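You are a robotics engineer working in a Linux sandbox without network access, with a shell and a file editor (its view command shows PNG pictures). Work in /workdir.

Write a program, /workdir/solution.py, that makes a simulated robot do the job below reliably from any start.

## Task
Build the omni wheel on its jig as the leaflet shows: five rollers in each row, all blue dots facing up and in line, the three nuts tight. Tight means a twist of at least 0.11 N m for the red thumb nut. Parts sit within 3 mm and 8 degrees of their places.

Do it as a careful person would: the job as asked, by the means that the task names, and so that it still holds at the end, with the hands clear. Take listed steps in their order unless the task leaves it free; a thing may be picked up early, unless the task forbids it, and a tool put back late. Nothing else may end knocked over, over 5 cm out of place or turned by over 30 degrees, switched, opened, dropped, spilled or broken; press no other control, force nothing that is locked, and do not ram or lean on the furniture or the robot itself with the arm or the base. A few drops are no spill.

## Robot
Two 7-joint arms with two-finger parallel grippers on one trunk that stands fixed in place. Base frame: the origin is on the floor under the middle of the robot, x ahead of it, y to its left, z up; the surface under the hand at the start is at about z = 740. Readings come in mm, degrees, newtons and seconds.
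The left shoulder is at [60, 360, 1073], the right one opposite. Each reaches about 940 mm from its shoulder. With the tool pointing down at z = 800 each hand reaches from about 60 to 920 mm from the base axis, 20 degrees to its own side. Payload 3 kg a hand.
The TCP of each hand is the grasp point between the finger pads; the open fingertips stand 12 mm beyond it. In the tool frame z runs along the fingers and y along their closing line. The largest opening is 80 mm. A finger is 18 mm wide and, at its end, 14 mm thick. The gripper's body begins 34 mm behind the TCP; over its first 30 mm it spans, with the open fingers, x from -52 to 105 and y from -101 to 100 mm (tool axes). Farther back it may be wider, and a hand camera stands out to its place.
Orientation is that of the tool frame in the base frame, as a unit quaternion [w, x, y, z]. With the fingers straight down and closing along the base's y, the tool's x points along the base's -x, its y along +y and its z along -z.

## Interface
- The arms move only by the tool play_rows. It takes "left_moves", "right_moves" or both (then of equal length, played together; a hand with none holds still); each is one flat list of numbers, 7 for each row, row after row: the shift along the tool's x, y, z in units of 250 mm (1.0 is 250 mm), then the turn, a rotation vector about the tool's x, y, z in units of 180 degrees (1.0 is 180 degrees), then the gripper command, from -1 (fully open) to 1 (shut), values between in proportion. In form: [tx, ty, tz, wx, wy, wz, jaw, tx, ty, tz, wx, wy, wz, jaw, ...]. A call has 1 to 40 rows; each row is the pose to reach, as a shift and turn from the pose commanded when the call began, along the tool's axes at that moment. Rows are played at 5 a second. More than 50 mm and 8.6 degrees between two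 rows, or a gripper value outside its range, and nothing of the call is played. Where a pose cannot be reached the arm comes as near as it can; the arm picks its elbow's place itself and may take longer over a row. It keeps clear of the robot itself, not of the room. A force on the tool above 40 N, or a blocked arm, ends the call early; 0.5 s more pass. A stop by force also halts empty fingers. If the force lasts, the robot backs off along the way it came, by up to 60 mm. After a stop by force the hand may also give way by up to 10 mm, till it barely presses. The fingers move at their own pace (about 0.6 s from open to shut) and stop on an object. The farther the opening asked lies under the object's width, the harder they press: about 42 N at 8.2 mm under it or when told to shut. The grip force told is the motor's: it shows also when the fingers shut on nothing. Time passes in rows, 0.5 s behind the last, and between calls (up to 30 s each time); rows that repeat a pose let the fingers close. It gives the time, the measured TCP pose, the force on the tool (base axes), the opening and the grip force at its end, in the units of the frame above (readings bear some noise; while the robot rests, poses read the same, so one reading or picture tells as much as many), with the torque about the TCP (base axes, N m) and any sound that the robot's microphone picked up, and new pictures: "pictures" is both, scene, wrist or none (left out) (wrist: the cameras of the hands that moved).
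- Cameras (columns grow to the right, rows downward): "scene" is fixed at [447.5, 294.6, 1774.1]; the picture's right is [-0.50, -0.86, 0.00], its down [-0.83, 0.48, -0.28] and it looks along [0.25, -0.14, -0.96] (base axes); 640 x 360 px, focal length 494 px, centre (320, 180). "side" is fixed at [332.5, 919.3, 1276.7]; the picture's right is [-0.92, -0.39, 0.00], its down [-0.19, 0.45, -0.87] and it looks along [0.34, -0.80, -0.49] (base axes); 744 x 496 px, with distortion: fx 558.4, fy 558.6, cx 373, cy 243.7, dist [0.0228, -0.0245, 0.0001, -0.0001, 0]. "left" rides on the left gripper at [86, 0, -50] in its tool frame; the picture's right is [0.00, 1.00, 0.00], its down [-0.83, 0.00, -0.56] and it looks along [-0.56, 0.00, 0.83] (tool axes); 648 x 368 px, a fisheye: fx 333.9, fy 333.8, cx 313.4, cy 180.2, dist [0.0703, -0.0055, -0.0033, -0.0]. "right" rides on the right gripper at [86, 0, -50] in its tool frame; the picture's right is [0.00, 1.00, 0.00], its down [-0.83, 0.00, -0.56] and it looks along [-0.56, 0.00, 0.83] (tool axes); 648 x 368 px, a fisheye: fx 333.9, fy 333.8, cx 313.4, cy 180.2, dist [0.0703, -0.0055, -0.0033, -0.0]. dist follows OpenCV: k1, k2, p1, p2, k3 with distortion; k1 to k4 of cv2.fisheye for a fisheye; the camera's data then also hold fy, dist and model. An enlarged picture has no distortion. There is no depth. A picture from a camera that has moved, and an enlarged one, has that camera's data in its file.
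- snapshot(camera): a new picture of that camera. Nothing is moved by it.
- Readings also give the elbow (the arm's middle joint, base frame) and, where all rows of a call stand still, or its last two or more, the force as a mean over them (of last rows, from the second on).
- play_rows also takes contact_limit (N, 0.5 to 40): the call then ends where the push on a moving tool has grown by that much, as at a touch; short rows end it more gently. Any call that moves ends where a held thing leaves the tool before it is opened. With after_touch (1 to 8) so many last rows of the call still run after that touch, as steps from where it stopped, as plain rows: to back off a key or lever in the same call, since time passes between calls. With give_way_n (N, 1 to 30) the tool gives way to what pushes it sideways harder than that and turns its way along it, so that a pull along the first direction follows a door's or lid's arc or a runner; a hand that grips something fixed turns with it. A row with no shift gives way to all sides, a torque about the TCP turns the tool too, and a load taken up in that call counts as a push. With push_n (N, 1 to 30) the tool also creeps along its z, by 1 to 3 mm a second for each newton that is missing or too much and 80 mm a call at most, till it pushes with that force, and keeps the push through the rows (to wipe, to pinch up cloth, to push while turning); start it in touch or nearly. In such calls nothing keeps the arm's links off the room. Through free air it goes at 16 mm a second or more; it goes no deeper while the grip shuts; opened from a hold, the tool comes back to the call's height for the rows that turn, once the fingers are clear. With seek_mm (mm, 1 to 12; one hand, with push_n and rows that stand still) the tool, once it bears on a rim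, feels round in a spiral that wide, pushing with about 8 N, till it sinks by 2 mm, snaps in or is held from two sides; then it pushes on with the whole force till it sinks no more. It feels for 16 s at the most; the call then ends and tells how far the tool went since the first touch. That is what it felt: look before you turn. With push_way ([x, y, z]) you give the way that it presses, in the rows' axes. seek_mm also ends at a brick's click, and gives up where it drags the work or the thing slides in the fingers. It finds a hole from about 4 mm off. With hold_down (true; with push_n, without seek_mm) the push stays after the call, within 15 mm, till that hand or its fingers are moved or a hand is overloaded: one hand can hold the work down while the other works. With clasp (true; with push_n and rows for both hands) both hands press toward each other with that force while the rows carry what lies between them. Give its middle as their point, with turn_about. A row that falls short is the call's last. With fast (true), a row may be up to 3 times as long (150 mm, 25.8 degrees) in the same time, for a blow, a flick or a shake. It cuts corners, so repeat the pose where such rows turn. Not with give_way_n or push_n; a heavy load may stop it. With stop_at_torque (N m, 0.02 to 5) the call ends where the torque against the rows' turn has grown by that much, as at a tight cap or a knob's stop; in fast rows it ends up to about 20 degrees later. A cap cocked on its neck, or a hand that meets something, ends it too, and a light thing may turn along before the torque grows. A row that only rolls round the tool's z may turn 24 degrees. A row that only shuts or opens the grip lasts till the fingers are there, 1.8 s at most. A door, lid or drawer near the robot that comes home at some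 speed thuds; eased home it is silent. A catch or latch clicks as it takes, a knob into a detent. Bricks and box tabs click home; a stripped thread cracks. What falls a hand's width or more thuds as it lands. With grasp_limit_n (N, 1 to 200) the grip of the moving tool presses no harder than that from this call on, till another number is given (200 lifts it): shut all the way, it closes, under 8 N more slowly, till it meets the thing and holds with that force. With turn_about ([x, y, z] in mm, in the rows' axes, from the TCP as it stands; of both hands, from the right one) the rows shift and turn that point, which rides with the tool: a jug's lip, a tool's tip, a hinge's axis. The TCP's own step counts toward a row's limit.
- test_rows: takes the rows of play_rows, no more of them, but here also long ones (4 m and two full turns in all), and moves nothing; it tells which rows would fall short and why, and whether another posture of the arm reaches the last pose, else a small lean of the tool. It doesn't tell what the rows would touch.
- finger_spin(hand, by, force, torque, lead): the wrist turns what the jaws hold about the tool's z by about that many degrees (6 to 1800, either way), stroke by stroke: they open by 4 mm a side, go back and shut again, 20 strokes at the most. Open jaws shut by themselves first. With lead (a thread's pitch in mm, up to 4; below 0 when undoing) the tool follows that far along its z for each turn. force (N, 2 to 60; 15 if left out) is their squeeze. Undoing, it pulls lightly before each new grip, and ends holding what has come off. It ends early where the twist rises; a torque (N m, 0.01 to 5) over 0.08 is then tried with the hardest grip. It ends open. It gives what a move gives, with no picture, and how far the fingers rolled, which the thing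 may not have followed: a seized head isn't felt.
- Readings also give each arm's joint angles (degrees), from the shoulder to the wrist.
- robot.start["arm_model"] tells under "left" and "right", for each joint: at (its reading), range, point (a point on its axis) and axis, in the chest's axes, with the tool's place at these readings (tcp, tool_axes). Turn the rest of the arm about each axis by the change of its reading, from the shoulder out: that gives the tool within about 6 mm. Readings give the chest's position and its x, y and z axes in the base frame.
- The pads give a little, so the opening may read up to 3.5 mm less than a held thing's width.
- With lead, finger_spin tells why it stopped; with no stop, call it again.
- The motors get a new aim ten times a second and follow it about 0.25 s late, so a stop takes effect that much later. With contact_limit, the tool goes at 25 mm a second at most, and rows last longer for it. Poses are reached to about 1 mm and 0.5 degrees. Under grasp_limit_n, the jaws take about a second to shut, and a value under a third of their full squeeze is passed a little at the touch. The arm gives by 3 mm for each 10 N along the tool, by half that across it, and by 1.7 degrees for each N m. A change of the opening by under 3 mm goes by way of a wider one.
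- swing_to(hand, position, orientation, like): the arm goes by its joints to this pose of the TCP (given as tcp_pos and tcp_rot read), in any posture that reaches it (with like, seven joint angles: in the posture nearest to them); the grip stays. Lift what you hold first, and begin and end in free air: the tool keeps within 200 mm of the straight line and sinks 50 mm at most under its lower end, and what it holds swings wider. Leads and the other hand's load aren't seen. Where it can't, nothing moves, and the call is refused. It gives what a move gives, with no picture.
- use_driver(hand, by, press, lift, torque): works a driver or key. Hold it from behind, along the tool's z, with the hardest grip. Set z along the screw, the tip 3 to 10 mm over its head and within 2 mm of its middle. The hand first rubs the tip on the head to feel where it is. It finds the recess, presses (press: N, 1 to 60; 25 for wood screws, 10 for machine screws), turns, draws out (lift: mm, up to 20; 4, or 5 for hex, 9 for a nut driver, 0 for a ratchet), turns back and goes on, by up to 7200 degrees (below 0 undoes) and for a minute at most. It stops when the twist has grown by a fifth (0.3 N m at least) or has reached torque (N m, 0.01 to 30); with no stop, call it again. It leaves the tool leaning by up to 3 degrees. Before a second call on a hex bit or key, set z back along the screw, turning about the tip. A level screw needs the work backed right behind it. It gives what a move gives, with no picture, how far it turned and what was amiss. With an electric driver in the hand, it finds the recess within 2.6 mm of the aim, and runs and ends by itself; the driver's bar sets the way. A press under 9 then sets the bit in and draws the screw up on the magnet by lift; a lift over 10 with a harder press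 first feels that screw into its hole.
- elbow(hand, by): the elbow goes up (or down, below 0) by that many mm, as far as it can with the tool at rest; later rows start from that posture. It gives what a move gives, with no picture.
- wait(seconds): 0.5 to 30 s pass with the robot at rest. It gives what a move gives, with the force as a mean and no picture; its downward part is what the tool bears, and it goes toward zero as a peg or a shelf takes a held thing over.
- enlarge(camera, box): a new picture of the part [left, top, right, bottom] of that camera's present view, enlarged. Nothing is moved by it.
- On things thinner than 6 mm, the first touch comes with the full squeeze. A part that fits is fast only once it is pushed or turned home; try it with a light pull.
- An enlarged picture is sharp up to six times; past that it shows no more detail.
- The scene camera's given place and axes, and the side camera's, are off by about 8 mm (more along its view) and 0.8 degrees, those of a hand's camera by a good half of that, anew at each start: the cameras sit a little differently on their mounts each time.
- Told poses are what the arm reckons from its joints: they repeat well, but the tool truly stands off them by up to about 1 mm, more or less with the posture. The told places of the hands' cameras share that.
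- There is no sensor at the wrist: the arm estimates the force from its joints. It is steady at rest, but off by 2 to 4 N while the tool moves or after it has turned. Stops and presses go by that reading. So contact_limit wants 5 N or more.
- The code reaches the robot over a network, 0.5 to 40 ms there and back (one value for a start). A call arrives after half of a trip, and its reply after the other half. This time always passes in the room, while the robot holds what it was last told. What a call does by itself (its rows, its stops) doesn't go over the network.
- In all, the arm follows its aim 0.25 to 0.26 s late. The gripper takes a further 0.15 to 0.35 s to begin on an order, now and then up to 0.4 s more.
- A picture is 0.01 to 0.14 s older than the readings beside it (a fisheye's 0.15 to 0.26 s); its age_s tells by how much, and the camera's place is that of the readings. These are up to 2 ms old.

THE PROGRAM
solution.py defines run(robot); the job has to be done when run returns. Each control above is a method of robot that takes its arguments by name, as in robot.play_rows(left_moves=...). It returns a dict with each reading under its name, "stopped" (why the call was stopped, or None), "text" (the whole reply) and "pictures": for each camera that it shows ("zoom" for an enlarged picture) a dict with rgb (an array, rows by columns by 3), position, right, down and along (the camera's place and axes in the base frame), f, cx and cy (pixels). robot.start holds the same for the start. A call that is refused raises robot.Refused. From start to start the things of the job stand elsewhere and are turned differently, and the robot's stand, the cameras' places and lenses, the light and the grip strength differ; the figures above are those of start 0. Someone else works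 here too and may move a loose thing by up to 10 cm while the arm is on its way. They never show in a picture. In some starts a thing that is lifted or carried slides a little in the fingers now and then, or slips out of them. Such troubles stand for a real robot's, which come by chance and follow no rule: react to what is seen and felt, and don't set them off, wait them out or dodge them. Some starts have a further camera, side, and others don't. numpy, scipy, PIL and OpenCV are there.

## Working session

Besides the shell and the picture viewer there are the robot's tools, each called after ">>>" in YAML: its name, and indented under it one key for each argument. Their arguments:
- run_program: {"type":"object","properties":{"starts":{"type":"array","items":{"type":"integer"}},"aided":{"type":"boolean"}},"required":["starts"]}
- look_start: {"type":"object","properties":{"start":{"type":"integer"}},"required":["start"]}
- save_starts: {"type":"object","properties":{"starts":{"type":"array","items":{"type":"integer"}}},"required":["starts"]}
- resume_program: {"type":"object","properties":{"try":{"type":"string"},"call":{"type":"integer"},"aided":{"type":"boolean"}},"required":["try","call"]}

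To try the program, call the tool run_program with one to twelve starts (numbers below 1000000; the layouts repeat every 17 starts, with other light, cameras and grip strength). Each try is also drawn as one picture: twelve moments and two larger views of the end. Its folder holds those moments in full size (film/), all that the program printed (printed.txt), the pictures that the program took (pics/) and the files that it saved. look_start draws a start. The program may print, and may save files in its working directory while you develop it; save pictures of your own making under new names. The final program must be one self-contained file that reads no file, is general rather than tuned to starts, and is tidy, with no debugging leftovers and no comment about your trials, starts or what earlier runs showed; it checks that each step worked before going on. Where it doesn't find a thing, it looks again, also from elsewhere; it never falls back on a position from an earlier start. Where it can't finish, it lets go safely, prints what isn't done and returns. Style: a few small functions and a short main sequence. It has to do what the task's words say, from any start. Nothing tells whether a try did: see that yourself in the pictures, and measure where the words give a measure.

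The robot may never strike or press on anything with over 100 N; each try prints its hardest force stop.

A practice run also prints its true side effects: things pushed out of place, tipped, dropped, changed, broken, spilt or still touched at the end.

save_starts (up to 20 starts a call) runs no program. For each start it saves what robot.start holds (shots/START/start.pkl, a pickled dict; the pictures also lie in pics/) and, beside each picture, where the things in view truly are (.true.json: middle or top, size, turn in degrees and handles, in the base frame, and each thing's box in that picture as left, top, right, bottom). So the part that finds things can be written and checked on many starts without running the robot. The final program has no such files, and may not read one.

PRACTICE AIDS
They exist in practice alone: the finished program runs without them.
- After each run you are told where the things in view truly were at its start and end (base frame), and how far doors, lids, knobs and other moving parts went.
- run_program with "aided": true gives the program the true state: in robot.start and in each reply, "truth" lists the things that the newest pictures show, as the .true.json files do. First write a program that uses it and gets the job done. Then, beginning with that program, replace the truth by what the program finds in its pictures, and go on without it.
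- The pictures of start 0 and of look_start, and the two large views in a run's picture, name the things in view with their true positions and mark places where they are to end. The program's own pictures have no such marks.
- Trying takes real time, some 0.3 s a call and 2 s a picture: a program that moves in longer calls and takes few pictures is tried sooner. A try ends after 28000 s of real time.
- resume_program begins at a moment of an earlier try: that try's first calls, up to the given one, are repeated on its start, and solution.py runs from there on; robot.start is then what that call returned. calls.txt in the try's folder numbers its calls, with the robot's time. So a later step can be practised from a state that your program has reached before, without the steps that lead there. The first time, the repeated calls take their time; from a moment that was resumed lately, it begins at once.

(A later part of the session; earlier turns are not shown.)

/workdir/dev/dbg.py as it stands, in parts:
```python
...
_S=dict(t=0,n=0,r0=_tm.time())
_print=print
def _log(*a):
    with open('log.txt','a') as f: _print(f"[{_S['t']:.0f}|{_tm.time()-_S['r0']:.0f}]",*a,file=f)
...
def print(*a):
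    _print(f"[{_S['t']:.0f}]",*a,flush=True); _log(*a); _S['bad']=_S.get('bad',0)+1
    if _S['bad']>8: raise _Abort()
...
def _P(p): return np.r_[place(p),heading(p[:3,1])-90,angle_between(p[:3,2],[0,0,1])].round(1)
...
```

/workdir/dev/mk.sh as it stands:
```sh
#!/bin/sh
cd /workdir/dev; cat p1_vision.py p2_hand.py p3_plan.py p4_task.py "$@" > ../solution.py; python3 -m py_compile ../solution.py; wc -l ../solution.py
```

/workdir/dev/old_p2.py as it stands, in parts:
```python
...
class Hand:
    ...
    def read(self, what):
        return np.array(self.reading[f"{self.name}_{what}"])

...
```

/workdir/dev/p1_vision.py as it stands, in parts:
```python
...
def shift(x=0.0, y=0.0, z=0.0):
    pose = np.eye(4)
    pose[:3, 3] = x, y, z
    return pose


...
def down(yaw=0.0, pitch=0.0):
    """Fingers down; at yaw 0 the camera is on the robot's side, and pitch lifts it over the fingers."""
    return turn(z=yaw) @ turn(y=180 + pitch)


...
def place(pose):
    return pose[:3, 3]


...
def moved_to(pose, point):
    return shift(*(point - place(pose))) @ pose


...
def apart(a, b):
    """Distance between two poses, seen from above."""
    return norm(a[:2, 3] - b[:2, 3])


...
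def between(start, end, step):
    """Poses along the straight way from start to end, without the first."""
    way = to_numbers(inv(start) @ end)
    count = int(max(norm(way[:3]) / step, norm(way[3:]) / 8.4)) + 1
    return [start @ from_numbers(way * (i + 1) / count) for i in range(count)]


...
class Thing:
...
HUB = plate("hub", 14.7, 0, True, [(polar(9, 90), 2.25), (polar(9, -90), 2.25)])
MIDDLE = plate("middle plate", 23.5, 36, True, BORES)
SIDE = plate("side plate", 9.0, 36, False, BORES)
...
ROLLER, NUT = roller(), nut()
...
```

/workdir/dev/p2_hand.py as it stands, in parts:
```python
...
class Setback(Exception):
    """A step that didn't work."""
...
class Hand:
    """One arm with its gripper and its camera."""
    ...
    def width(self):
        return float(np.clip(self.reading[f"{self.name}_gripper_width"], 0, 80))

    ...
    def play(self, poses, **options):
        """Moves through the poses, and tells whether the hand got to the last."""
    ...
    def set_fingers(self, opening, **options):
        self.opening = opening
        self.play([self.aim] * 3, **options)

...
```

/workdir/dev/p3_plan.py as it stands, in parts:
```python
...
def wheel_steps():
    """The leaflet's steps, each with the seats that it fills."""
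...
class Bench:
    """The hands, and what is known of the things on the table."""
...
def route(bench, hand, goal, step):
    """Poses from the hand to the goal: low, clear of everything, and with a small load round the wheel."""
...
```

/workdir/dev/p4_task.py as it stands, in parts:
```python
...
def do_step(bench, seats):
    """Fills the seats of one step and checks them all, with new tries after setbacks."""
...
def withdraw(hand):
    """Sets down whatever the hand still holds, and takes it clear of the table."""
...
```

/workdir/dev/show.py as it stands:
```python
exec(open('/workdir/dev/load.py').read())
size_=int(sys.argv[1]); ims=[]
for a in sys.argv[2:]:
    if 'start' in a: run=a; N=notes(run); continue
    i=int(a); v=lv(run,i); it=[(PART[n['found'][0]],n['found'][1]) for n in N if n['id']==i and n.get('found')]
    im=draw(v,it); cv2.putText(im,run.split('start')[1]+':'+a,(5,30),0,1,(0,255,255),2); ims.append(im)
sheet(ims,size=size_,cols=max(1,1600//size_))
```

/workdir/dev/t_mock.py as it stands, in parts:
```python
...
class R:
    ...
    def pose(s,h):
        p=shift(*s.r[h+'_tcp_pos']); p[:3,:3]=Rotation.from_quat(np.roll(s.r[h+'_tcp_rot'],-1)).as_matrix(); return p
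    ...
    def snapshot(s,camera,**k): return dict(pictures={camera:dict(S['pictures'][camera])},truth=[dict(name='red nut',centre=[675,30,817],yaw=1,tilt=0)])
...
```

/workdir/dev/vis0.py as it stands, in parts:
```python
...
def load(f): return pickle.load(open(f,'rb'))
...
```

```bash
cd /workdir/runs; sed -n '/STEP nut/,$p' 024_start34/log.txt | grep -v "swing\|rec v\|YAW" | cut -c1-190 | head -120
```

```text
[478|859] STEP nut
[478|860] PICK nut [491.9 344.7 747.5  -1.1  89.1]
[493|879] Trying again: the fingers missed the nut.
[499|889] SURVEY missing [0, 0, 0, 0] n 3
[499|889] PICK nut [365.6  -1.7 745.7  -0.    0.6]
[516|912] PICKED nut left grip 0 w 12.9 [365.4  -1.3 786.2 -45.  179.2] J [32.9, 23.1, 14.0, 140.5, -20.5, 17.4, 20.4]
[521|925]   load v115 0.95 [ 0.98 -1.29 -0.18  0.    0.14 -0.  ]
[521|926]   wheel v116 0.88 [ 1.29  0.67 38.63 -0.35]
[528|940]   lined [ 0.21  0.24 10.19 -0.2   0.08  0.34]
[531|951]   play left False miss [ 0.13 -0.02 -4.25 -0.24 -0.1  -0.07] F [0.4, -1.0, 0.6] w 12.9 ['stopped in row 9 (left hand): contact']
[532|959]   play left False miss [ 0.   -0.02 -3.59 -0.13 -0.13 -0.07] F [0.3, -0.2, 0.3] w 12.9 ['stopped in row 4 (left hand): contact']
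[533|966]   play left False miss [ 0.   -0.02 -3.59 -0.13 -0.13 -0.07] F [0.2, 0.0, 0.2] w 12.9 ['stopped in row 4 (left hand): contact']
[533|968]   load v117 0.87 [ 0.85 -1.56 -0.3   0.   -0.06 -0.  ]
[533|968] FITTED nut 13 left twist -11 [-0.43 -0.33  4.67 -0.2  -0.12  0.23] F [0.2, 0.0, 0.2]
[542|1025]   SEAT 13 True 3.3 v118 0.97 [ 0.79  1.32  3.31  0.21 -0.09  0.34]
[542|1025] SCREW
[548|1032]   wheel v119 0.89 [ 1.47  0.32 38.69 -0.28]
[548|1033]   SEAT 13 True 3.8 v120 0.99 [-0.32  0.18  3.84 -0.3   0.25  0.13]
[562|1074]    stroke left 0.00 g 14.0 [] e [ 0.06 -1.34 -0.43] F [0.4, 5.7, -2.0]
[570|1120]    stroke left 0.00 g 16.8 [] e [-0.38 -1.42 -0.43] F [-3.5, 9.4, 1.4]
[577|1165]    stroke left 0.00 g 16.8 [] e [-0.35 -1.33 -0.43] F [-1.3, 7.4, 1.8]
[584|1207]    stroke left 0.00 g 17.4 [] e [-0.09 -1.5  -0.13] F [-3.6, 6.1, -0.8]
[592|1249]    stroke left 0.00 g 17.6 [] e [-0.26 -1.35 -0.23] F [-2.4, 6.9, -0.6]
[600|1292]    stroke left 0.00 g 17.1 [] e [-0.27 -1.76 -0.43] F [-3.4, 6.1, 1.7]
[607|1337]    stroke left 0.00 g 16.3 [] e [-1.02 -1.87 -0.43] F [-3.2, 7.5, 1.2]
[615|1380]    stroke left 0.00 g 16.5 [] e [-0.01 -1.21 -0.23] F [-2.2, 7.5, -1.9]
[622|1423]    stroke left 0.00 g 16.9 [] e [-0.35 -1.33 -0.03] F [0.3, 8.0, -0.8]
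[629|1459]    stroke left 0.00 g 15.1 [] e [-0.96 -1.26 -0.33] F [-1.7, 7.4, -1.9]
[636|1497]    stroke left 0.00 g 17.1 [] e [-1.81 -1.34 -0.33] F [-5.7, 7.0, 1.8]
[648|1559]    stroke left 0.00 g 30.3 [13.3, 13.3, 13.3, 13.3, 13.6, 13.3, 12.9, 12.9, 13.6, 13.6] e [ 0.02 -1.84 -0.13] F [1.0, 7.3, -0.9]
[660|1616]    stroke left 0.20 g 32.5 [13.3, 12.9, 13.3, 13.6, 12.9, 13.3, 13.6, 12.9, 13.3, 13.6] e [ 0.02 -1.85 -0.03] F [0.9, 7.1, -1.4]
[663|1619]   wheel v121 0.93 [ 1.47  0.22 38.56 -1.76]
[663|1621]   SEAT 13 True -0.6 v122 0.95 [-0.45  0.34 -0.6  -0.22  0.29 -0.09]
[663|1621] TIGHT
[663|1621] PICK nut [397.  -99.1 745.7   0.    0.6]
[676|1636] PICKED nut left grip 0 w 12.9 [397.2 -98.3 786.2 -60.  179.4] J [32.8, 34.0, 19.4, 120.8, -23.0, 28.2, 9.5]
[682|1649]   load v124 0.97 [-2.02 -1.25 -0.09 -0.    0.04 -0.  ]
[682|1650]   wheel v125 0.93 [ 1.46  0.47 38.45 -1.73]
[689|1662]   lined [ 0.46 -0.64 10.06  0.13  0.01  0.29]
[692|1674]   play left False miss [-0.47  0.22 -3.56 -0.33 -0.21 -0.49] F [1.4, 0.6, -0.3] w 12.9 ['stopped in row 9 (left hand): contact']
[693|1683]   play left False miss [ 0.01 -0.01 -3.66 -0.33 -0.21 -0.49] F [0.2, 0.0, -0.5] w 12.9 ['stopped in row 5 (left hand): contact']
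[695|1690]   play left False miss [ 0.01 -0.01 -3.66 -0.33 -0.21 -0.49] F [-0.1, 0.0, 0.2] w 12.9 ['stopped in row 5 (left hand): contact']
[695|1692]   load v126 0.93 [-2.44 -1.4  -0.25  0.   -0.04 -0.  ]
[695|1692] FITTED nut 12 left twist 37 [-0.32 -0.26  4.7   0.13 -0.07  0.29] F [-0.1, 0.0, 0.2]
[703|1726]   SEAT 12 True 4.2 v127 0.97 [-0.97 -1.    4.2  -0.28  0.28  0.19]
[703|1726] SCREW
[709|1733]   wheel v128 0.94 [ 1.5   0.44 38.54 -1.8 ]
[709|1734]   SEAT 12 True 4.0 v129 1.00 [ 0.05 -0.29  3.98 -0.06 -0.39 -0.07]
[724|1767]    stroke left 0.00 g 16.8 [] e [-0.48 -0.91 -0.6 ] F [0.4, 6.7, -0.5]
[731|1799]    stroke left 0.00 g 16.0 [] e [-0.56 -0.96 -0.6 ] F [-2.7, 6.7, 2.8]
[738|1828]    stroke left 0.00 g 15.9 [] e [-0.51 -1.05 -0.2 ] F [-0.1, 8.1, -0.8]
[745|1857]    stroke left 0.00 g 18.1 [] e [-1.39 -0.78 -0.29] F [-1.4, 8.9, 0.1]
[753|1890]    stroke left 0.00 g 15.6 [] e [-0.57 -0.96 -0.8 ] F [-2.8, 6.7, 1.2]
[759|1917]    stroke left 0.00 g 15.1 [] e [-0.75 -0.85 -0.2 ] F [-0.1, 8.2, -2.6]
[766|1940]    stroke left 0.00 g 17.5 [] e [-1.   -0.65 -0.29] F [-2.4, 9.7, 1.9]
[774|1966]    stroke left 0.00 g 16.7 [] e [ 0.2  -0.85  0.29] F [0.6, 8.0, -1.7]
[780|1996]    stroke left 0.00 g 15.6 [] e [-0.67 -0.8  -0.2 ] F [-1.6, 7.3, -3.0]
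[788|2029]    stroke left 0.00 g 16.8 [] e [-0.89 -0.82  0.  ] F [-0.2, 8.3, -0.8]
[795|2056]    stroke left 0.00 g 15.7 [] e [-0.39 -0.86 -0.4 ] F [1.6, 8.3, -0.8]
[802|2085]    stroke left 0.00 g 16.7 [] e [-0.86 -0.68 -0.49] F [2.0, 5.3, 0.7]
[813|2147]    stroke left 0.00 g 29.4 [13.3, 13.3, 13.3, 13.3, 13.3, 13.6, 12.9, 12.9, 13.6, 13.6] e [-0.77 -0.63  0.1 ] F [-0.4, 7.2, -1.8]
[824|2198]    stroke left 0.20 g 33.0 [13.3, 12.9, 13.3, 13.6, 12.9, 13.3, 13.6, 12.9, 13.3, 13.6] e [-0.6  -0.52  0.  ] F [-0.7, 9.0, -1.9]
[827|2202]   wheel v130 0.94 [ 1.77  0.14 38.31 -1.89]
[827|2203]   SEAT 12 True -0.5 v131 0.96 [ 0.1  -0.27 -0.53 -0.16 -0.36 -0.11]
[827|2203] TIGHT
[827|2203] PICK nut [ 441.   424.9  747.4 -243.    89.3]
[841|2217] PICKED nut left grip 1 w 12.9 [433.9 439.3 787.5 -61.5 160.4] J [-76.9, 25.0, 52.5, 160.4, -0.9, 2.9, -87.7]
[848|2228]   play left False miss [-0.66  2.39 -0.27  0.34  0.27 -0.3 ] F [0.3, -0.3, 1.4] w 12.9 ['stopped in row 9 (left hand): contact']
[851|2232] PUT [ 429.2  -33.3  798.7 -132.3  140. ]
[851|2232] PICK nut [454.2  -7.2 745.6  -0.    0.2]
[869|2246] PICKED nut right grip 0 w 12.9 [454.   -8.  786.2  45.  179.4] J [22.4, 28.6, 16.8, 130.1, -21.5, 23.0, 12.3]
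[875|2256]   load v135 1.00 [ 1.08  0.67 -0.36 -0.    0.51  0.  ]
[875|2257]   wheel v136 0.94 [ 1.44 -0.14 38.38 -1.86]
[882|2265]   lined [ 0.83  0.78 10.45  0.09  0.5  -0.36]
[884|2273]   play right False miss [ 0.67  1.34 -4.18 -0.5  -0.05  0.35] F [-0.7, -0.7, 1.2] w 12.9 ['stopped in row 6 (right hand): contact']
[885|2280]   load v137 1.00 [ 0.88  0.32  0.06 -0.    0.51  0.  ]
[885|2280] FITTED nut 14 right twist 170 [ 0.04  0.18  5.07  0.09  0.5  -0.36] F [-1.7, -1.7, 5.5]
[893|2323]   SEAT 14 True 4.2 v138 1.00 [ 0.02  0.81  4.25 -0.02  0.43 -0.03]
[893|2323] SCREW
[899|2329]   wheel v139 0.96 [ 1.66  0.07 38.14 -1.61]
[899|2330]   SEAT 14 True 4.4 v140 0.99 [ 0.64 -0.01  4.37 -0.25 -0.2   0.02]
[910|2358]    stroke right 0.00 g 16.6 [] e [ 1.22  0.12 -0.33] F [-5.8, -5.0, 1.8]
[917|2386]    stroke right 0.00 g 14.3 [] e [ 1.16  0.34 -0.23] F [-4.9, -3.9, -1.0]
[924|2416]    stroke right 0.00 g 17.2 [] e [0.17 0.36 0.07] F [-1.7, -2.3, -2.5]
[931|2444]    stroke right 0.00 g 16.2 [] e [ 1.3   0.19 -0.43] F [-4.4, -4.8, -1.5]
[938|2468]    stroke right 0.00 g 13.1 [] e [ 0.37  0.   -0.13] F [-2.4, -2.4, -1.7]
[944|2497]    stroke right 0.00 g 16.1 [] e [-0.12  0.09 -0.03] F [-1.1, -2.3, -1.6]
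[951|2523]    stroke right 0.00 g 16.0 [] e [ 0.94 -0.01  0.07] F [-5.5, -3.8, -0.7]
[958|2548]    stroke right 0.00 g 16.9 [] e [ 1.08 -0.02  0.07] F [-5.2, -3.7, -0.7]
[964|2567]    stroke right 0.00 g 14.6 [] e [0.23 0.15 0.27] F [-5.3, -4.1, -1.5]
[970|2588]    stroke right 0.00 g 15.0 [] e [ 0.59  0.07 -0.03] F [-4.8, -3.6, -1.2]
[978|2618]    stroke right 0.00 g 16.7 [] e [ 0.51 -0.    0.17] F [-5.4, -4.5, -0.7]
[984|2648]    stroke right 0.00 g 16.2 [] e [0.52 0.14 0.17] F [-4.6, -3.8, -0.9]
[991|2673]    stroke right 0.00 g 17.7 [] e [0.45 0.35 0.47] F [-5.0, -2.6, -1.8]
[1002|2717]    stroke right 0.20 g 33.3 [12.9, 12.9, 12.9, 13.6, 13.3, 12.9, 13.6, 13.3, 12.9, 13.6] e [0.16 0.22 0.27] F [-5.8, -2.0, -0.6]
[1005|2720]   wheel v141 0.96 [ 1.85  0.23 38.13 -1.69]
[1005|2722]   SEAT 14 True -0.1 v142 0.89 [ 0.62 -0.11 -0.05 -0.05 -0.2  -0.12]
[1005|2722] TIGHT
[1005|2722] SCREW
[1014|2730]   wheel v143 0.97 [ 2.1   1.03 38.57 -1.34]
[1014|2731]   SEAT 12 True -0.5 v144 0.93 [ 0.28 -0.7  -0.46  0.03 -0.31 -0.18]
[1030|2785]    stroke left 0.00 g 29.3 [13.6, 13.3, 13.3, 13.6, 13.3, 13.3, 13.6, 13.3, 13.3, 13.6] e [-0.93 -0.41  0.25] F [2.1, 7.4, -1.7]
[1041|2855]    stroke left 0.20 g 33.1 [13.6, 13.3, 12.9, 13.6, 13.3, 12.9, 13.6, 13.3, 12.9, 13.6] e [-0.87 -0.49  0.35] F [4.3, 5.8, -0.3]
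[1044|2859]   wheel v145 0.97 [ 2.17  0.52 38.62 -1.9 ]
[1044|2861]   SEAT 12 True -0.6 v146 0.93 [ 0.18 -0.3  -0.65 -0.06 -0.35 -0.14]
[1044|2861] TIGHT
[1044|2861] SCREW
[1046|2864]   wheel v147 0.96 [ 2.13  0.3  38.53 -1.92]
[1046|2865]   SEAT 13 True -0.5 v148 0.91 [-0.55  0.33 -0.52 -0.3   0.2   0.24]
[1066|2932]    stroke left 0.18 g 30.7 [13.6, 12.9, 12.9, 13.6, 13.3, 12.9, 13.6, 13.3, 12.9, 13.6] e [-1.01 -1.05  0.26] F [4.4, 8.1, -0.2]
[1069|2936]   wheel v149 0.97 [ 2.23  0.3  38.43 -1.94]
[1069|2937]   SEAT 13 True -0.6 v150 0.93 [-0.65  0.29 -0.62 -0.13  0.26  0.25]
[1069|2937] TIGHT
[1070|2940]   wheel v151 0.99 [ 1.9   0.33 38.23 -1.94]
[1070|2941]   SEAT 12 True -1.4 v152 0.96 [ 0.44 -0.67 -1.38 -0.14 -0.43  0.13]
[1070|2943]   SEAT 13 True -0.6 v153 0.94 [-0.26  0.33 -0.6  -0.52  0.76  0.05]
[1070|2944]   SEAT 14 True -2.0 v154 0.92 [ 0.59  0.8  -2.02  0.63  0.32  0.04]
[1126|3072] The wheel is built.
```

```bash
cd /workdir/runs; for r in 018* 021* 023* 024*; do echo -n "$r: "; awk '/PICKED/{p=$3; h=substr($4,1,1); w=$8} /  load/&&p=="roller"{gsub(/[][]/,""); printf "%s%s(%s) ",h,$7,w} /Trying/{printf "!%s ",$6} /left the tool/{printf "SLIP:%s%s ",p,w}' $r/log.txt; echo; done;  for r in 024_start25 024_start26; do echo == $r; grep -B5 -A12 "Trying" $r/log.txt | grep -v swing | cut -c1-200; done; grep CAL 024*/log.txt
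```

```text
018_start0: !is l1.09(33.2) l1.12(33.2) l0.27(32.9) l0.34(32.9) r-0.54(32.9) r-0.18(32.9) l0.85(33.2) l0.47(32.9) l0.65(32.9) l0.34(32.9) l0.01(32.9) !doesn't !doesn't !doesn't !doesn't !doesn't !doesn't 
018_start1: l0.31(32.9) l0.11(32.9) !is l-0.58(33.0) !is l-0.33(33.0) r0.75(33.1) l0.35(33.0) l0.95(32.9) r0.82(33.0) l0.18(32.9) l-0.52(33.0) r0.69(33.1) 
018_start11: l-0.62(33.0) r0.16(33.2) r-0.1(33.2) r0.65(33.2) l0.3(33.0) r0.21(33.2) l-0.26(33.0) l-0.03(33.0) r-0.03(33.0) !is l-0.28(33.0) 
018_start3: l0.22(33.0) r0.11(33.0) l0.61(33.0) l0.44(33.0) !is r-0.73(33.0) l0.01(33.0) l0.17(33.0) l0.35(33.0) l-0.35(33.0) l0.95(33.3) 
021_start17: !missed !missed !missed !missed !missed !missed l-1.01(33.1) !missed !missed !missed 
021_start19: l0.03(32.9) l-0.17(32.9) r-1.16(32.9) l0.47(32.9) r0.7(32.9) l-0.04(32.9) l0.46(32.9) r0.08(32.9) r-1.18(32.9) r-0.32(32.9) 
021_start21: r-0.32(32.9) r-0.3(32.9) r0.71(32.9) r-0.51(32.9) r-0.19(32.9) l0.65(33.2) l0.27(33.2) r0.05(32.9) l-0.46(32.9) l-0.2(33.2) 
021_start22: l-1.32(32.9) r-0.6(32.9) r-0.06(32.9) r-0.09(32.9) l-0.41(32.9) l-0.2(32.9) r-0.1(32.9) l-0.54(32.9) r0.06(32.9) l-0.06(32.9) 
023_start17: l-1.(33.1) l-1.05(33.1) l-1.55(33.1) r-0.2(33.1) l-0.68(33.1) !has !has l-2.5(33.1) l0.02(33.1) l0.4(33.1) l-0.24(33.1) l-0.29(33.1) l0.5(33.5) !doesn't !doesn't !isn't !isn't !isn't !isn't !isn't 
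023_start19: l-0.33(33.3) l-1.43(32.9) r0.16(32.9) l-0.06(32.9) r-0.65(32.9) l-1.1(32.9) l-0.81(32.9) r-0.94(32.9) r-3.17(32.9) r-0.84(32.9) SLIP:nut13.3 !hand SLIP:nut13.3 !has !isn't !is !is !has !isn't !isn't !isn't 
023_start23: l0.58(33.4) l-0.98(33.1) l-1.3(33.1) l0.58(33.4) r-2.39(33.1) l-0.31(33.1) l-0.36(33.1) l-0.6(33.1) l-0.76(33.1) l-1.04(33.1) l-1.23(33.1) r-0.34(33.1) !in !doesn't !isn't !isn't !isn't !isn't !isn't !isn't !isn't 
023_start24: !is l-1.(32.8) r-0.97(32.8) l-1.27(33.1) r-1.75(32.8) l-0.16(32.8) l-1.06(32.8) r-1.09(32.8) l-0.44(32.8) l-0.63(33.1) r-0.91(33.1) !is 
024_start25: l-0.5(33.1) l-1.28(33.0) l-0.12(33.0) l-0.71(33.0) l-0.74(33.0) l-0.69(32.9) l-0.51(32.9) l-1.04(32.9) SLIP:roller33.0 !hand SLIP:roller33.0 l-0.94(33.0) l-0.28(33.0) r-0.63(33.0) l-0.43(33.0) 
024_start26: r-0.66(32.8) r-0.62(32.8) r0.2(32.8) r-0.12(32.8) r-0.61(32.8) r0.19(32.8) r-0.35(32.8) r-0.72(32.8) r-0.72(32.8) l-0.31(32.8) SLIP:sidew !hand SLIP:sidew 
024_start27: r-0.93(32.8) r-1.05(33.1) !missed l-2.83(32.8) r-0.72(33.1) r-1.36(33.1) SLIP:roller33.1 !plate r-0.61(33.1) r-0.23(32.8) l-0.05(32.8) r-3.03(32.8) SLIP:roller32.8 !hand SLIP:roller32.8 l-1.19(33.1) SLIP:sidew 
024_start34: l-0.4(33.0) l-0.4(33.0) l-0.57(33.0) r-0.87(33.0) r-0.5(33.0) l0.09(33.0) l-0.59(33.0) l-1.09(33.0) l0.33(33.3) l-0.94(33.0) !missed 
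== 024_start25
[304|557]   SEAT 6 True 0.4 v82 0.92 [ 0.06 -0.14  0.35  0.02  0.    0.04]
[304|557] PICK roller [ 531.2  328.2  759.4 -252.3    0.3]
[308|564]    rec v83 roller [531. 328. 759.] -> roller [ 531.7  327.7  758.4 -252.4    0. ] 0.83
[315|577] PICKED roller left grip 0 w 33.0 [531.4 328.4 807.6 -72.4 180. ] J [-0.9, 17.9, 4.3, 142.4, -4.4, 19.6, -64.9]
[318|584]   play left False miss [36.18 -9.64  1.77  0.49  0.49  0.11] F [0.9, -1.3, -0.5] w 0.0 ['stopped in row 11 (left hand): the held thing left the tool; the commanded pose is now the measured o
[318|584] Trying again: the left hand didn't arrive: stopped in row 11 (left hand): the held thing left the tool; the commanded pose is now the measured one.
[324|593]   wheel v84 0.94 [ 0.25 -0.02 38.16 -0.06]
[324|594]   SEAT 6 True 0.2 v85 0.72 [-0.08 -0.06  0.17 -0.05 -0.    0.06]
[324|596]   SEAT 7 False 0.1 v86 0.02 [ 0.1  -0.86  0.11 -0.07  0.    0.04]
[324|597]   SEAT 8 False -0.0 v87 0.15 [-0.2   0.02 -0.02  0.06  0.    0.48]
[324|599]   SEAT 9 False -0.0 v88 0.01 [-0.11  0.09 -0.02 -0.02 -0.    0.02]
[324|600]   SEAT 10 False -0.0 v89 0.00 [ 0.11 -0.51 -0.04  0.16 -0.   -0.37]
[324|603]    rec v91 roller [633.  72. 806.] -> None
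[324|605]    rec v92 roller [667. 120. 806.] -> None
[324|606]    rec v93 roller [697. 216. 806.] -> None
[328|611]    rec v95 roller [582. 243. 755.] -> roller [ 581.8  241.5  759.5 -254.     0.7] 0.87
[328|611] SURVEY missing [0, 0, 0, 0] n 8
[328|611] PICK roller [ 581.8  241.5  759.4 -254.     0.7]
== 024_start26
[392|690] PICK side plate [ 747.6 -359.8  770.    -0.1    0.1]
[401|701]    rec v102 side plate [ 748. -360.  770.] -> side plate [ 747.6 -359.6  770.4   -0.     0.1] 0.98
[408|717] PICKED side plate right grip 5 w 56.0 [ 730.8 -359.7  807.2   -0.   179.9] J [-3.1, 41.7, 3.5, 98.1, -3.8, 40.3, 2.2]
[410|720]   play right False miss [-31.21 -81.62  16.72   0.02  -0.12   0.12] F [0.4, 1.5, 0.8] w 0.0 ['stopped in row 8 (right hand): the held thing left the tool; the commanded pose is now the measu
[410|720] Trying again: the right hand didn't arrive: stopped in row 8 (right hand): the held thing left the tool; the commanded pose is now the measured one.
[416|728]   SEAT 11 False -3.5 v103 0.31 [ 0.12  0.03 -3.46  0.31 -0.53 -0.06]
[419|737]    rec v106 side plate [ 746. -348.  771.] -> side plate [ 746.6 -348.2  770.1    0.1    0.1] 1.0
[419|737] SURVEY missing [0, 0, 0, 0] n 4
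[419|737] PICK side plate [ 746.6 -348.2  770.1    0.1    0.1]
[423|742]    rec v107 side plate [ 747. -348.  770.] -> side plate [ 746.4 -348.4  770.5    0.1    0.1] 1.0
[433|759] PICKED side plate right grip 3 w 56.0 [ 741.1 -332.4  807.2  -71.9  179.9] J [10.0, 43.9, -9.0, 94.8, 8.9, 42.1, 69.1]
[436|766]   load v108 0.92 [ 1.24 -1.24  0.6   0.16 -0.18  0.04]
[443|777]   lined [ 0.19  0.48 19.35  0.14 -0.18  0.19]
[444|782] FITTED side plate 11 right twist -90 [ 0.27  0.57  7.05  0.14 -0.18  0.1 ] F [0.1, -0.1, -0.4]
[448|798]   SEAT 11 True 0.0 v109 0.95 [ 0.07  0.14  0.01 -0.09 -0.    0.21]
[452|804]   SEAT 11 True -0.1 v110 0.92 [ 0.22  0.29 -0.12  0.05  0.02  0.18]
[452|804] STEP nut
024_start25/log.txt:[25|42] CAL right [-0.15  2.97 13.87 -0.15  0.14 -0.21] [674.9  79.7 778.1  -0.1   0. ]
024_start25/log.txt:[51|81] CAL left [ 0.49 -1.18 10.32  0.17  0.71  0.09] [673.5  78.7 778.1  -0.    0. ]
024_start26/log.txt:[27|42] CAL right [-3.65  2.27 -1.14 -0.17 -0.22 -0.22] [ 675.3 -169.7  778.1   -0.     0. ]
024_start26/log.txt:[53|82] CAL left [0.81 1.47 2.74 0.02 0.2  0.01] [ 675.2 -170.6  778.1   -0.1    0. ]
024_start27/log.txt:[25|42] CAL right [-1.18  1.16  5.09  0.46  0.48  0.05] [674.7 -70.5 778.1   0.1   0. ]
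024_start27/log.txt:[51|80] CAL left [-2.26  0.86  8.32  0.12  0.44  0.05] [674.  -70.9 778.1  -0.1   0. ]
024_start34/log.txt:[25|40] CAL right [ 0.07 -2.9   5.09  0.21 -0.06 -0.43] [675.1 129.8 778.1  -0.    0. ]
024_start34/log.txt:[51|78] CAL left [-1.08  3.67 -1.85 -0.18 -0.35 -0.42] [674.7 127.5 778.1  -0.1   0. ]
```

```bash
cd /workdir/dev; python3 show.py 400 024_start27 57 61 106 82 024_start34 111 113 115 117; head -c 1500 ../runs/024_start27/calls.txt
```

```text
1 2.0 s swing_to
2 3.8 s swing_to
3 7.2 s swing_to
4 7.2 s snapshot
5 7.8 s enlarge
6 7.9 s enlarge
7 11.3 s play_rows
8 11.3 s enlarge
9 13.9 s play_rows
10 13.9 s enlarge
11 17.1 s play_rows
12 17.1 s enlarge
13 19.3 s play_rows
14 19.3 s enlarge
15 22.5 s play_rows
16 22.5 s enlarge
17 25.1 s play_rows
18 25.1 s enlarge
19 26.2 s play_rows
20 29.1 s swing_to
21 32.9 s swing_to
22 36.6 s play_rows
23 36.6 s enlarge
24 39.4 s play_rows
25 39.4 s enlarge
26 42.6 s play_rows
27 42.6 s enlarge
28 44.9 s play_rows
29 44.9 s enlarge
30 48.0 s play_rows
31 48.1 s enlarge
32 50.7 s play_rows
33 50.7 s enlarge
34 55.8 s play_rows
35 55.8 s snapshot
36 56.4 s enlarge
37 56.5 s enlarge
38 56.6 s enlarge
39 56.6 s enlarge
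40 56.7 s enlarge
41 56.8 s enlarge
42 57.1 s enlarge
43 59.7 s play_rows
44 59.7 s snapshot
45 60.3 s enlarge
46 60.6 s enlarge
47 62.9 s play_rows
48 62.9 s snapshot
49 63.5 s enlarge
50 63.8 s enlarge
51 64.1 s enlarge
52 64.3 s enlarge
53 64.6 s enlarge
54 67.0 s play_rows
55 67.0 s snapshot
56 67.6 s enlarge
57 70.0 s swing_to
58 72.8 s play_rows
59 72.8 s snapshot
60 73.5 s enlarge
61 73.6 s enlarge
62 73.7 s enlarge
63 74.0 s enlarge
64 76.9 s play_rows
65 76.9 s snapshot
66 77.5 s enlarge
67 77.6 s enlarge
68 77.9 s enlarge
69 78.2 s enlarge
70 78.3 s enlarge
71 78.6 s enlarge
72 78.7 s enlarge
73 79.0 s enlarge
74 83.0 s play_rows
75 83.0 s enlarge
76 84.2 s play_rows
77 86.9 s play_rows
78 88.4 s play_rows
79 89.7 s play_rows
80 93.4 s play_rows
81 93.4 s en
```

View /tmp/a.png

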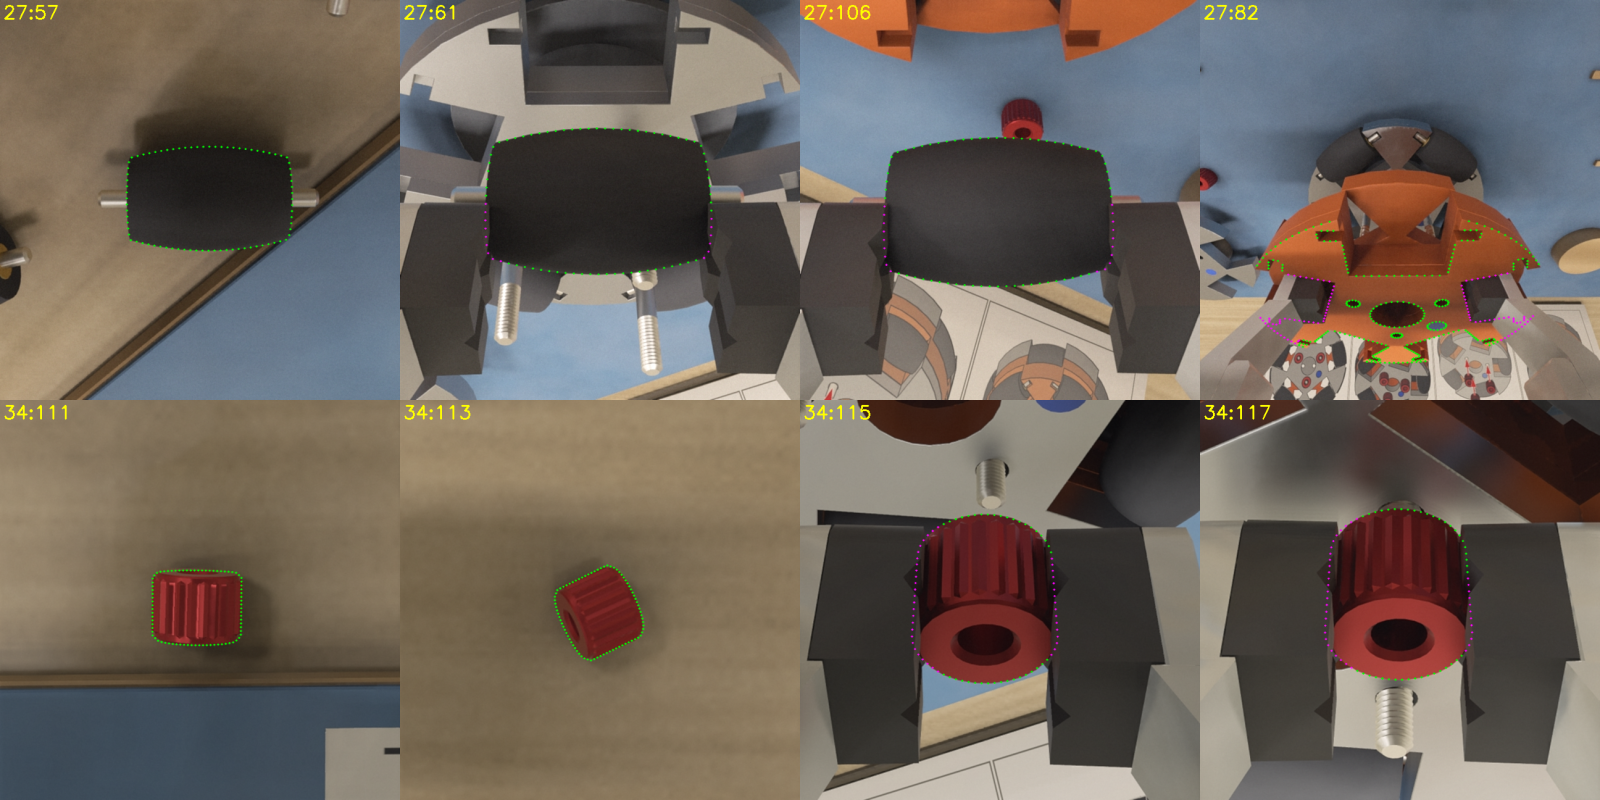

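```bash
cd /workdir/dev; cat x9.py | head -40; ls ../runs/024_start26 | grep -v "^v"; grep -n "STEP" ../runs/024_start26/log.txt; awk '$2>225 && $2<260' ../runs/024_start26/calls.txt | tr '\n' ';'; grep -B8 "STEP middle" ../runs/024_start26/log.txt | cut -c1-100
```

```text
np.set_printoptions(suppress=True,linewidth=200,precision=2)
def run(robot):
    n='left'
    print('\n'.join(l for l in robot.start['text'].split('\n') if not l.startswith(('right','truth'))))
    r=robot.snapshot(camera=n); cv2.imwrite('s0.png',r['pictures'][n]['rgb'][:,:,::-1]); print([t for t in r['truth'] if 'roller' in t['name'] and t['centre'][0]>750])
    r=robot.enlarge(camera=n,box=[213,168,413,368]); cv2.imwrite('s1.png',r['pictures']['zoom']['rgb'][:,:,::-1])
    for i in range(3):
        r=robot.play_rows(left_moves=[0,0,0,0,0,0,1]*3); print(r['t'],r[n+'_gripper_width'],r[n+'_gripper_force'],r[n+'_force'])
    r=robot.play_rows(left_moves=[0,0,0,0,0,0,1]*3,grasp_limit_n=200); print(r['t'],r[n+'_gripper_width'],r[n+'_gripper_force'],r[n+'_force'])
calls.txt
film
film.png
log.txt
notes.pkl
pics
printed.txt
solution.py
step0.state
step11.state
step12.state
step5.state
step6.state
48:[84|160] STEP roller
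96:[221|369] STEP middle plate
105:[253|436] STEP roller
153:[392|690] STEP side plate
171:[452|804] STEP nut
174 225.1 s play_rows;175 227.9 s play_rows;176 228.8 s play_rows;177 229.8 s play_rows;178 230.7 s play_rows;179 232.7 s play_rows;180 234.1 s play_rows;181 237.4 s play_rows;182 237.5 s enlarge;183 238.7 s play_rows;184 239.6 s play_rows;185 240.6 s play_rows;186 241.5 s play_rows;187 242.4 s play_rows;188 243.4 s play_rows;189 247.5 s play_rows;190 249.1 s play_rows;191 250.6 s play_rows;192 250.6 s enlarge;193 252.7 s play_rows;194 252.7 s enlarge;195 258.0 s play_rows;196 258.1 s enlarge;197 259.3 s play_rows;[215|350] FITTED roller 2 right twist -57 [-0.27 -0.31  0.37  0.18  0.03 -0.2 ] F [0.0, -0.2, 1.8]
[218|356]   SEAT 2 True 0.2 v65 0.81 [ 0.12  0.12  0.23  0.08  0.   -0.03]
[221|361]   wheel v66 0.96 [ 0.09  0.42 38.08 -0.05]
[221|362]   SEAT 0 True 0.1 v67 0.87 [-0.29  0.1   0.13 -0.01  0.    0.71]
[221|364]   SEAT 1 True 0.2 v68 0.80 [-0.1   0.19  0.25 -0.15  0.    0.29]
[221|366]   SEAT 2 True 0.1 v69 0.69 [-0.12  0.24  0.06 -0.05 -0.   -0.23]
[221|368]   SEAT 3 True 0.1 v70 0.93 [-0.13 -0.26  0.06  0.59  0.   -0.04]
[221|369]   SEAT 4 True 0.2 v71 0.83 [-0.12 -0.25  0.24  0.08 -0.    0.37]
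[221|369] STEP middle plate
```

```bash
cd /workdir/dev; cat > resume.py <<'EOF'


# ---- resume harness
def _bench(robot):
    s=_pk.loads(_STATE)
    if 'arm_model' not in robot.start or 'left' not in robot.start.get('pictures',{}):
        robot.start=dict(robot.start,arm_model={n:dict(point=[[0,0,0]]) for n in ('left','right')},pictures={n:s['hands'][n]['lens'] for n in ('left','right')})
    hands=[Hand(robot,'right'),Hand(robot,'left')]; steps=wheel_steps()
    for h in hands:
        for k in ('offset','mount','eye','aim','opening','shoulder','lens'): setattr(h,k,s['hands'][h.name][k])
        h.home=moved_to(down(),h.shoulder+[290,60*h.side,-60])
    b=Bench(hands,s['hub'],sum(steps.values(),[])); b.board=s['board']; b.posts=s['posts']
    P={p.name:p for p in (HUB,MIDDLE,SIDE,ROLLER,NUT)}; b.loose=[Thing(P[n],p) for n,p in s['loose']]
    for x,f in zip(b.seats,s['filled']): x.filled=f
    _S['t']=robot.start['t']
    return b,{k:v for k,v in steps.items() if not all(x.filled for x in v)}
def _run(robot):
    b,steps=_bench(robot)
    try:
        for name in list(steps)[:_NSTEPS]: do_step(b,steps[name])
        _print('done')
    except Setback as e: _print('Stopped',e)
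    for h in b.hands: withdraw(h)
EOF
cat > drop.py <<'EOF'


# ---- drop injection: _DROPS = {part name: [distance from the goal at which to let go, ...]} (None = no drop)
def _truth(h,names):
    T=h.robot.snapshot(camera='scene').get('truth',[])
    return [(t['name'][:12],t['centre'],t.get('yaw'),t['tilt']) for t in T if any(n in t['name'] for n in names)]
_fp=fit_part
def fit_part(b,h,seat,twin):
    L=_DROPS.get(seat.part.name,[]); d=L.pop(0) if L else None
    if d is None: return _fp(b,h,seat,twin)
    goal=shift(z=47)@b.hub@seat.pose@twin@h.grip.pose; R=route(b,h,goal,28)
    R=[p for a,c in zip(R,R[1:]) for p in between(a,c,3)]
    k=next(i for i,p in enumerate(R) if apart(p,goal)<=d)
    h.play(R[k::-1][::1][::-1] if k<2 else [p for a,c in zip([h.aim]+R[k::-6][::-1],R[k::-6][::-1]) for p in between(a,c,28)])
    h.opening=h.grip.width+8; h.play([h.aim]*3); h.set_fingers(h.grip.width-6)
    _log('DROPPED',seat.part.name,d,_P(h.pose()@h.load.pose),'w',h.width(),[t for t in _truth(h,[seat.part.name]) if norm(np.subtract(t[1],place(b.hub)))<220])
    _S['bad']=_S.get('bad',0)-1
    raise Setback('injected drop')
EOF
cat > mkr.py <<'EOF'
import sys,os
run,step,n,drops=sys.argv[1:5]
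open('/tmp/head.py','w').write(f"\n_STATE={open(f'/workdir/runs/{run}/step{step}.state','rb').read()!r}\n_NSTEPS={n}\n_DROPS={drops}\n")
os.system('./mk.sh dbg.py /tmp/head.py resume.py drop.py '+' '.join(sys.argv[5:]))
import pickle
t=pickle.load(open(f'/workdir/runs/{run}/step{step}.state','rb'))['t']
C=[l.split() for l in open(f'/workdir/runs/{run}/calls.txt')]
i=next(i for i,c in enumerate(C) if abs(float(c[1])-t)<.11 and c[3] in('play_rows','swing_to'))
while C[i+1][3] in ('enlarge','snapshot'): i+=1
print('resume',run,'call',C[i][0])
EOF
python3 mkr.py 024_start26 5 1 "{'middle plate':[140]}"
```

```text
1421 ../solution.py
resume 024_start26 call 171
```

>>> resume_program:
  try: "024_start26"
  call: 171
  aided: true

```text
start 26: the program ran to its end; ended at 277 s after 42 calls; force stops 0; side effects: none; picture: runs/025_start26/film.png
truly, at the start (base frame, mm): orange middle plate middle [747.0, 20.0, 774.0], turned -90.0 degrees; silver side plate middle [748.0, -360.0, 767.0], turned -90.0 degrees; black roller middle [537.0, -105.0, 759.0], turned 57.0 degrees; black roller middle [638.0, 44.0, 759.0], turned -12.0 degrees; black roller middle [453.0, -93.0, 751.0], turned -143.0 degrees; black roller middle [528.0, -2.0, 759.0], turned 33.0 degrees; black roller middle [464.0, 142.0, 751.0], turned -70.0 degrees; black roller middle [459.0, -308.0, 751.0], turned -102.0 degrees; black roller middle [543.0, -388.0, 759.0], turned 178.0 degrees; black roller middle [464.0, -257.0, 751.0], turned -60.0 degrees; black roller middle [584.0, -485.0, 759.0], turned 24.0 degrees; black roller middle [784.0, -217.0, 759.0], turned -17.0 degrees; red thumb nut middle [785.0, -110.0, 753.0], turned -150.0 degrees; red thumb nut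 middle [511.0, 111.0, 753.0], turned -73.0 degrees; red thumb nut middle [618.0, -296.0, 753.0], turned 39.0 degrees; silver wheel hub middle [674.0, -170.0, 791.0], turned -90.0 degrees
truly, at the end (base frame, mm): orange middle plate middle [675.0, -170.0, 790.0], turned -90.0 degrees; silver side plate middle [748.0, -360.0, 767.0], turned -90.0 degrees; black roller middle [726.0, -170.0, 776.0], turned 91.0 degrees; black roller middle [691.0, -121.0, 776.0], turned -18.0 degrees; black roller middle [453.0, -93.0, 751.0], turned -143.0 degrees; black roller middle [691.0, -218.0, 776.0], turned 18.0 degrees; black roller middle [464.0, 142.0, 751.0], turned -70.0 degrees; black roller middle [459.0, -308.0, 751.0], turned -102.0 degrees; black roller middle [543.0, -388.0, 759.0], turned 178.0 degrees; black roller middle [634.0, -140.0, 776.0], turned -126.0 degrees; black roller middle [584.0, -485.0, 759.0], turned 24.0 degrees; black roller middle [634.0, -199.0, 776.0], turned -54.0 degrees; red thumb nut middle [785.0, -110.0, 753.0], turned -150.0 degrees; red thumb nut middle [511.0, 111.0, 753.0], turned -73.0 degrees; red thumb nut middle [618.0, -296.0, 753.0], turned 39.0 degrees
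[238] Trying again: injected drop.
done
```

```bash
cd /workdir/dev; cut -c1-220 ../runs/025_start26/log.txt; sed -i 's/if _S\[.bad.\]>8:/if _S["bad"]>globals().get("_BAD",8):/' dbg.py; echo "_BAD=1" > bad1.py; python3 mkr.py 024_start26 5 1 "{'middle plate':[round(np.random.default_rng().uniform(0,130))]}" bad1.py
```

```text
[221|234] STEP middle plate
[221|234] PICK middle plate [747.2  19.8 785.1  -0.2   0.2]
[224|237]    rec v1 middle plate [747.  20. 785.] -> middle plate [747.5  20.3 784.9  -0.    0.1] 0.93
[234|255] PICKED middle plate right grip 5 w 57.7 [730.7  20.2 819.9  -0.  179.9] J [23.7, 60.8, 9.6, 61.3, -9.9, 59.1, 33.9]
[238|270] DROPPED middle plate 140 [726.2 -41.3 829.3  -0.3   0.4] w 49.6 [('orange middl', [726.0, -43.0, 768.0], -90.0, 8)]
[238|270] Trying again: injected drop.
[243|281]    rec v3 side plate [725. -44. 780.] -> middle plate [725.6 -44.2 778.5  -0.5   7.6] 1.0
[243|281] SURVEY missing [0, 0, 0, 0] n 10
[243|281] PICK middle plate [725.3 -44.2 779.2  -0.5   7.6]
[246|284]    rec v4 middle plate [725. -44. 779.] -> middle plate [725.5 -44.1 778.6  -0.5   7.6] 0.94
[255|307] PICKED middle plate right grip 5 w 57.4 [706.6 -48.4 813.3  -0.5 172.4] J [14.5, 47.6, 12.3, 89.2, -5.7, 39.3, 27.5]
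[258|320]   load v5 0.95 [ 0.18  0.19 -0.6  -0.   -0.22  0.21]
[263|329]   lined [ 0.18  0.03 42.62  0.1   0.12 -0.16]
[267|341] FITTED middle plate 5 right twist -18 [-0.19 -0.13  0.25  0.22 -0.33  0.29] F [-1.4, 0.4, -0.5]
[270|350]   SEAT 5 True -0.2 v6 0.86 [ 0.23  0.04 -0.22  0.05 -0.02  0.01]
[272|356]   SEAT 5 True -0.1 v7 0.94 [ 0.46  0.3  -0.11  0.04  0.01 -0.03]
[276|364]   swing right 2.9s [ 0.7  -0.5  -0.1   0.   -0.11  0.  ] [-11.5, -44.0, -0.4, 166.6, -0.3, 57.3, -11.6] []
[277|365]   swing left 0.7s [ 0.17  0.17  0.4   0.11  0.23 -0.34] [-11.2, -43.8, -0.3, 166.5, -0.2, 57.5, -11.1] []
1422 ../solution.py
resume 024_start26 call 171
```

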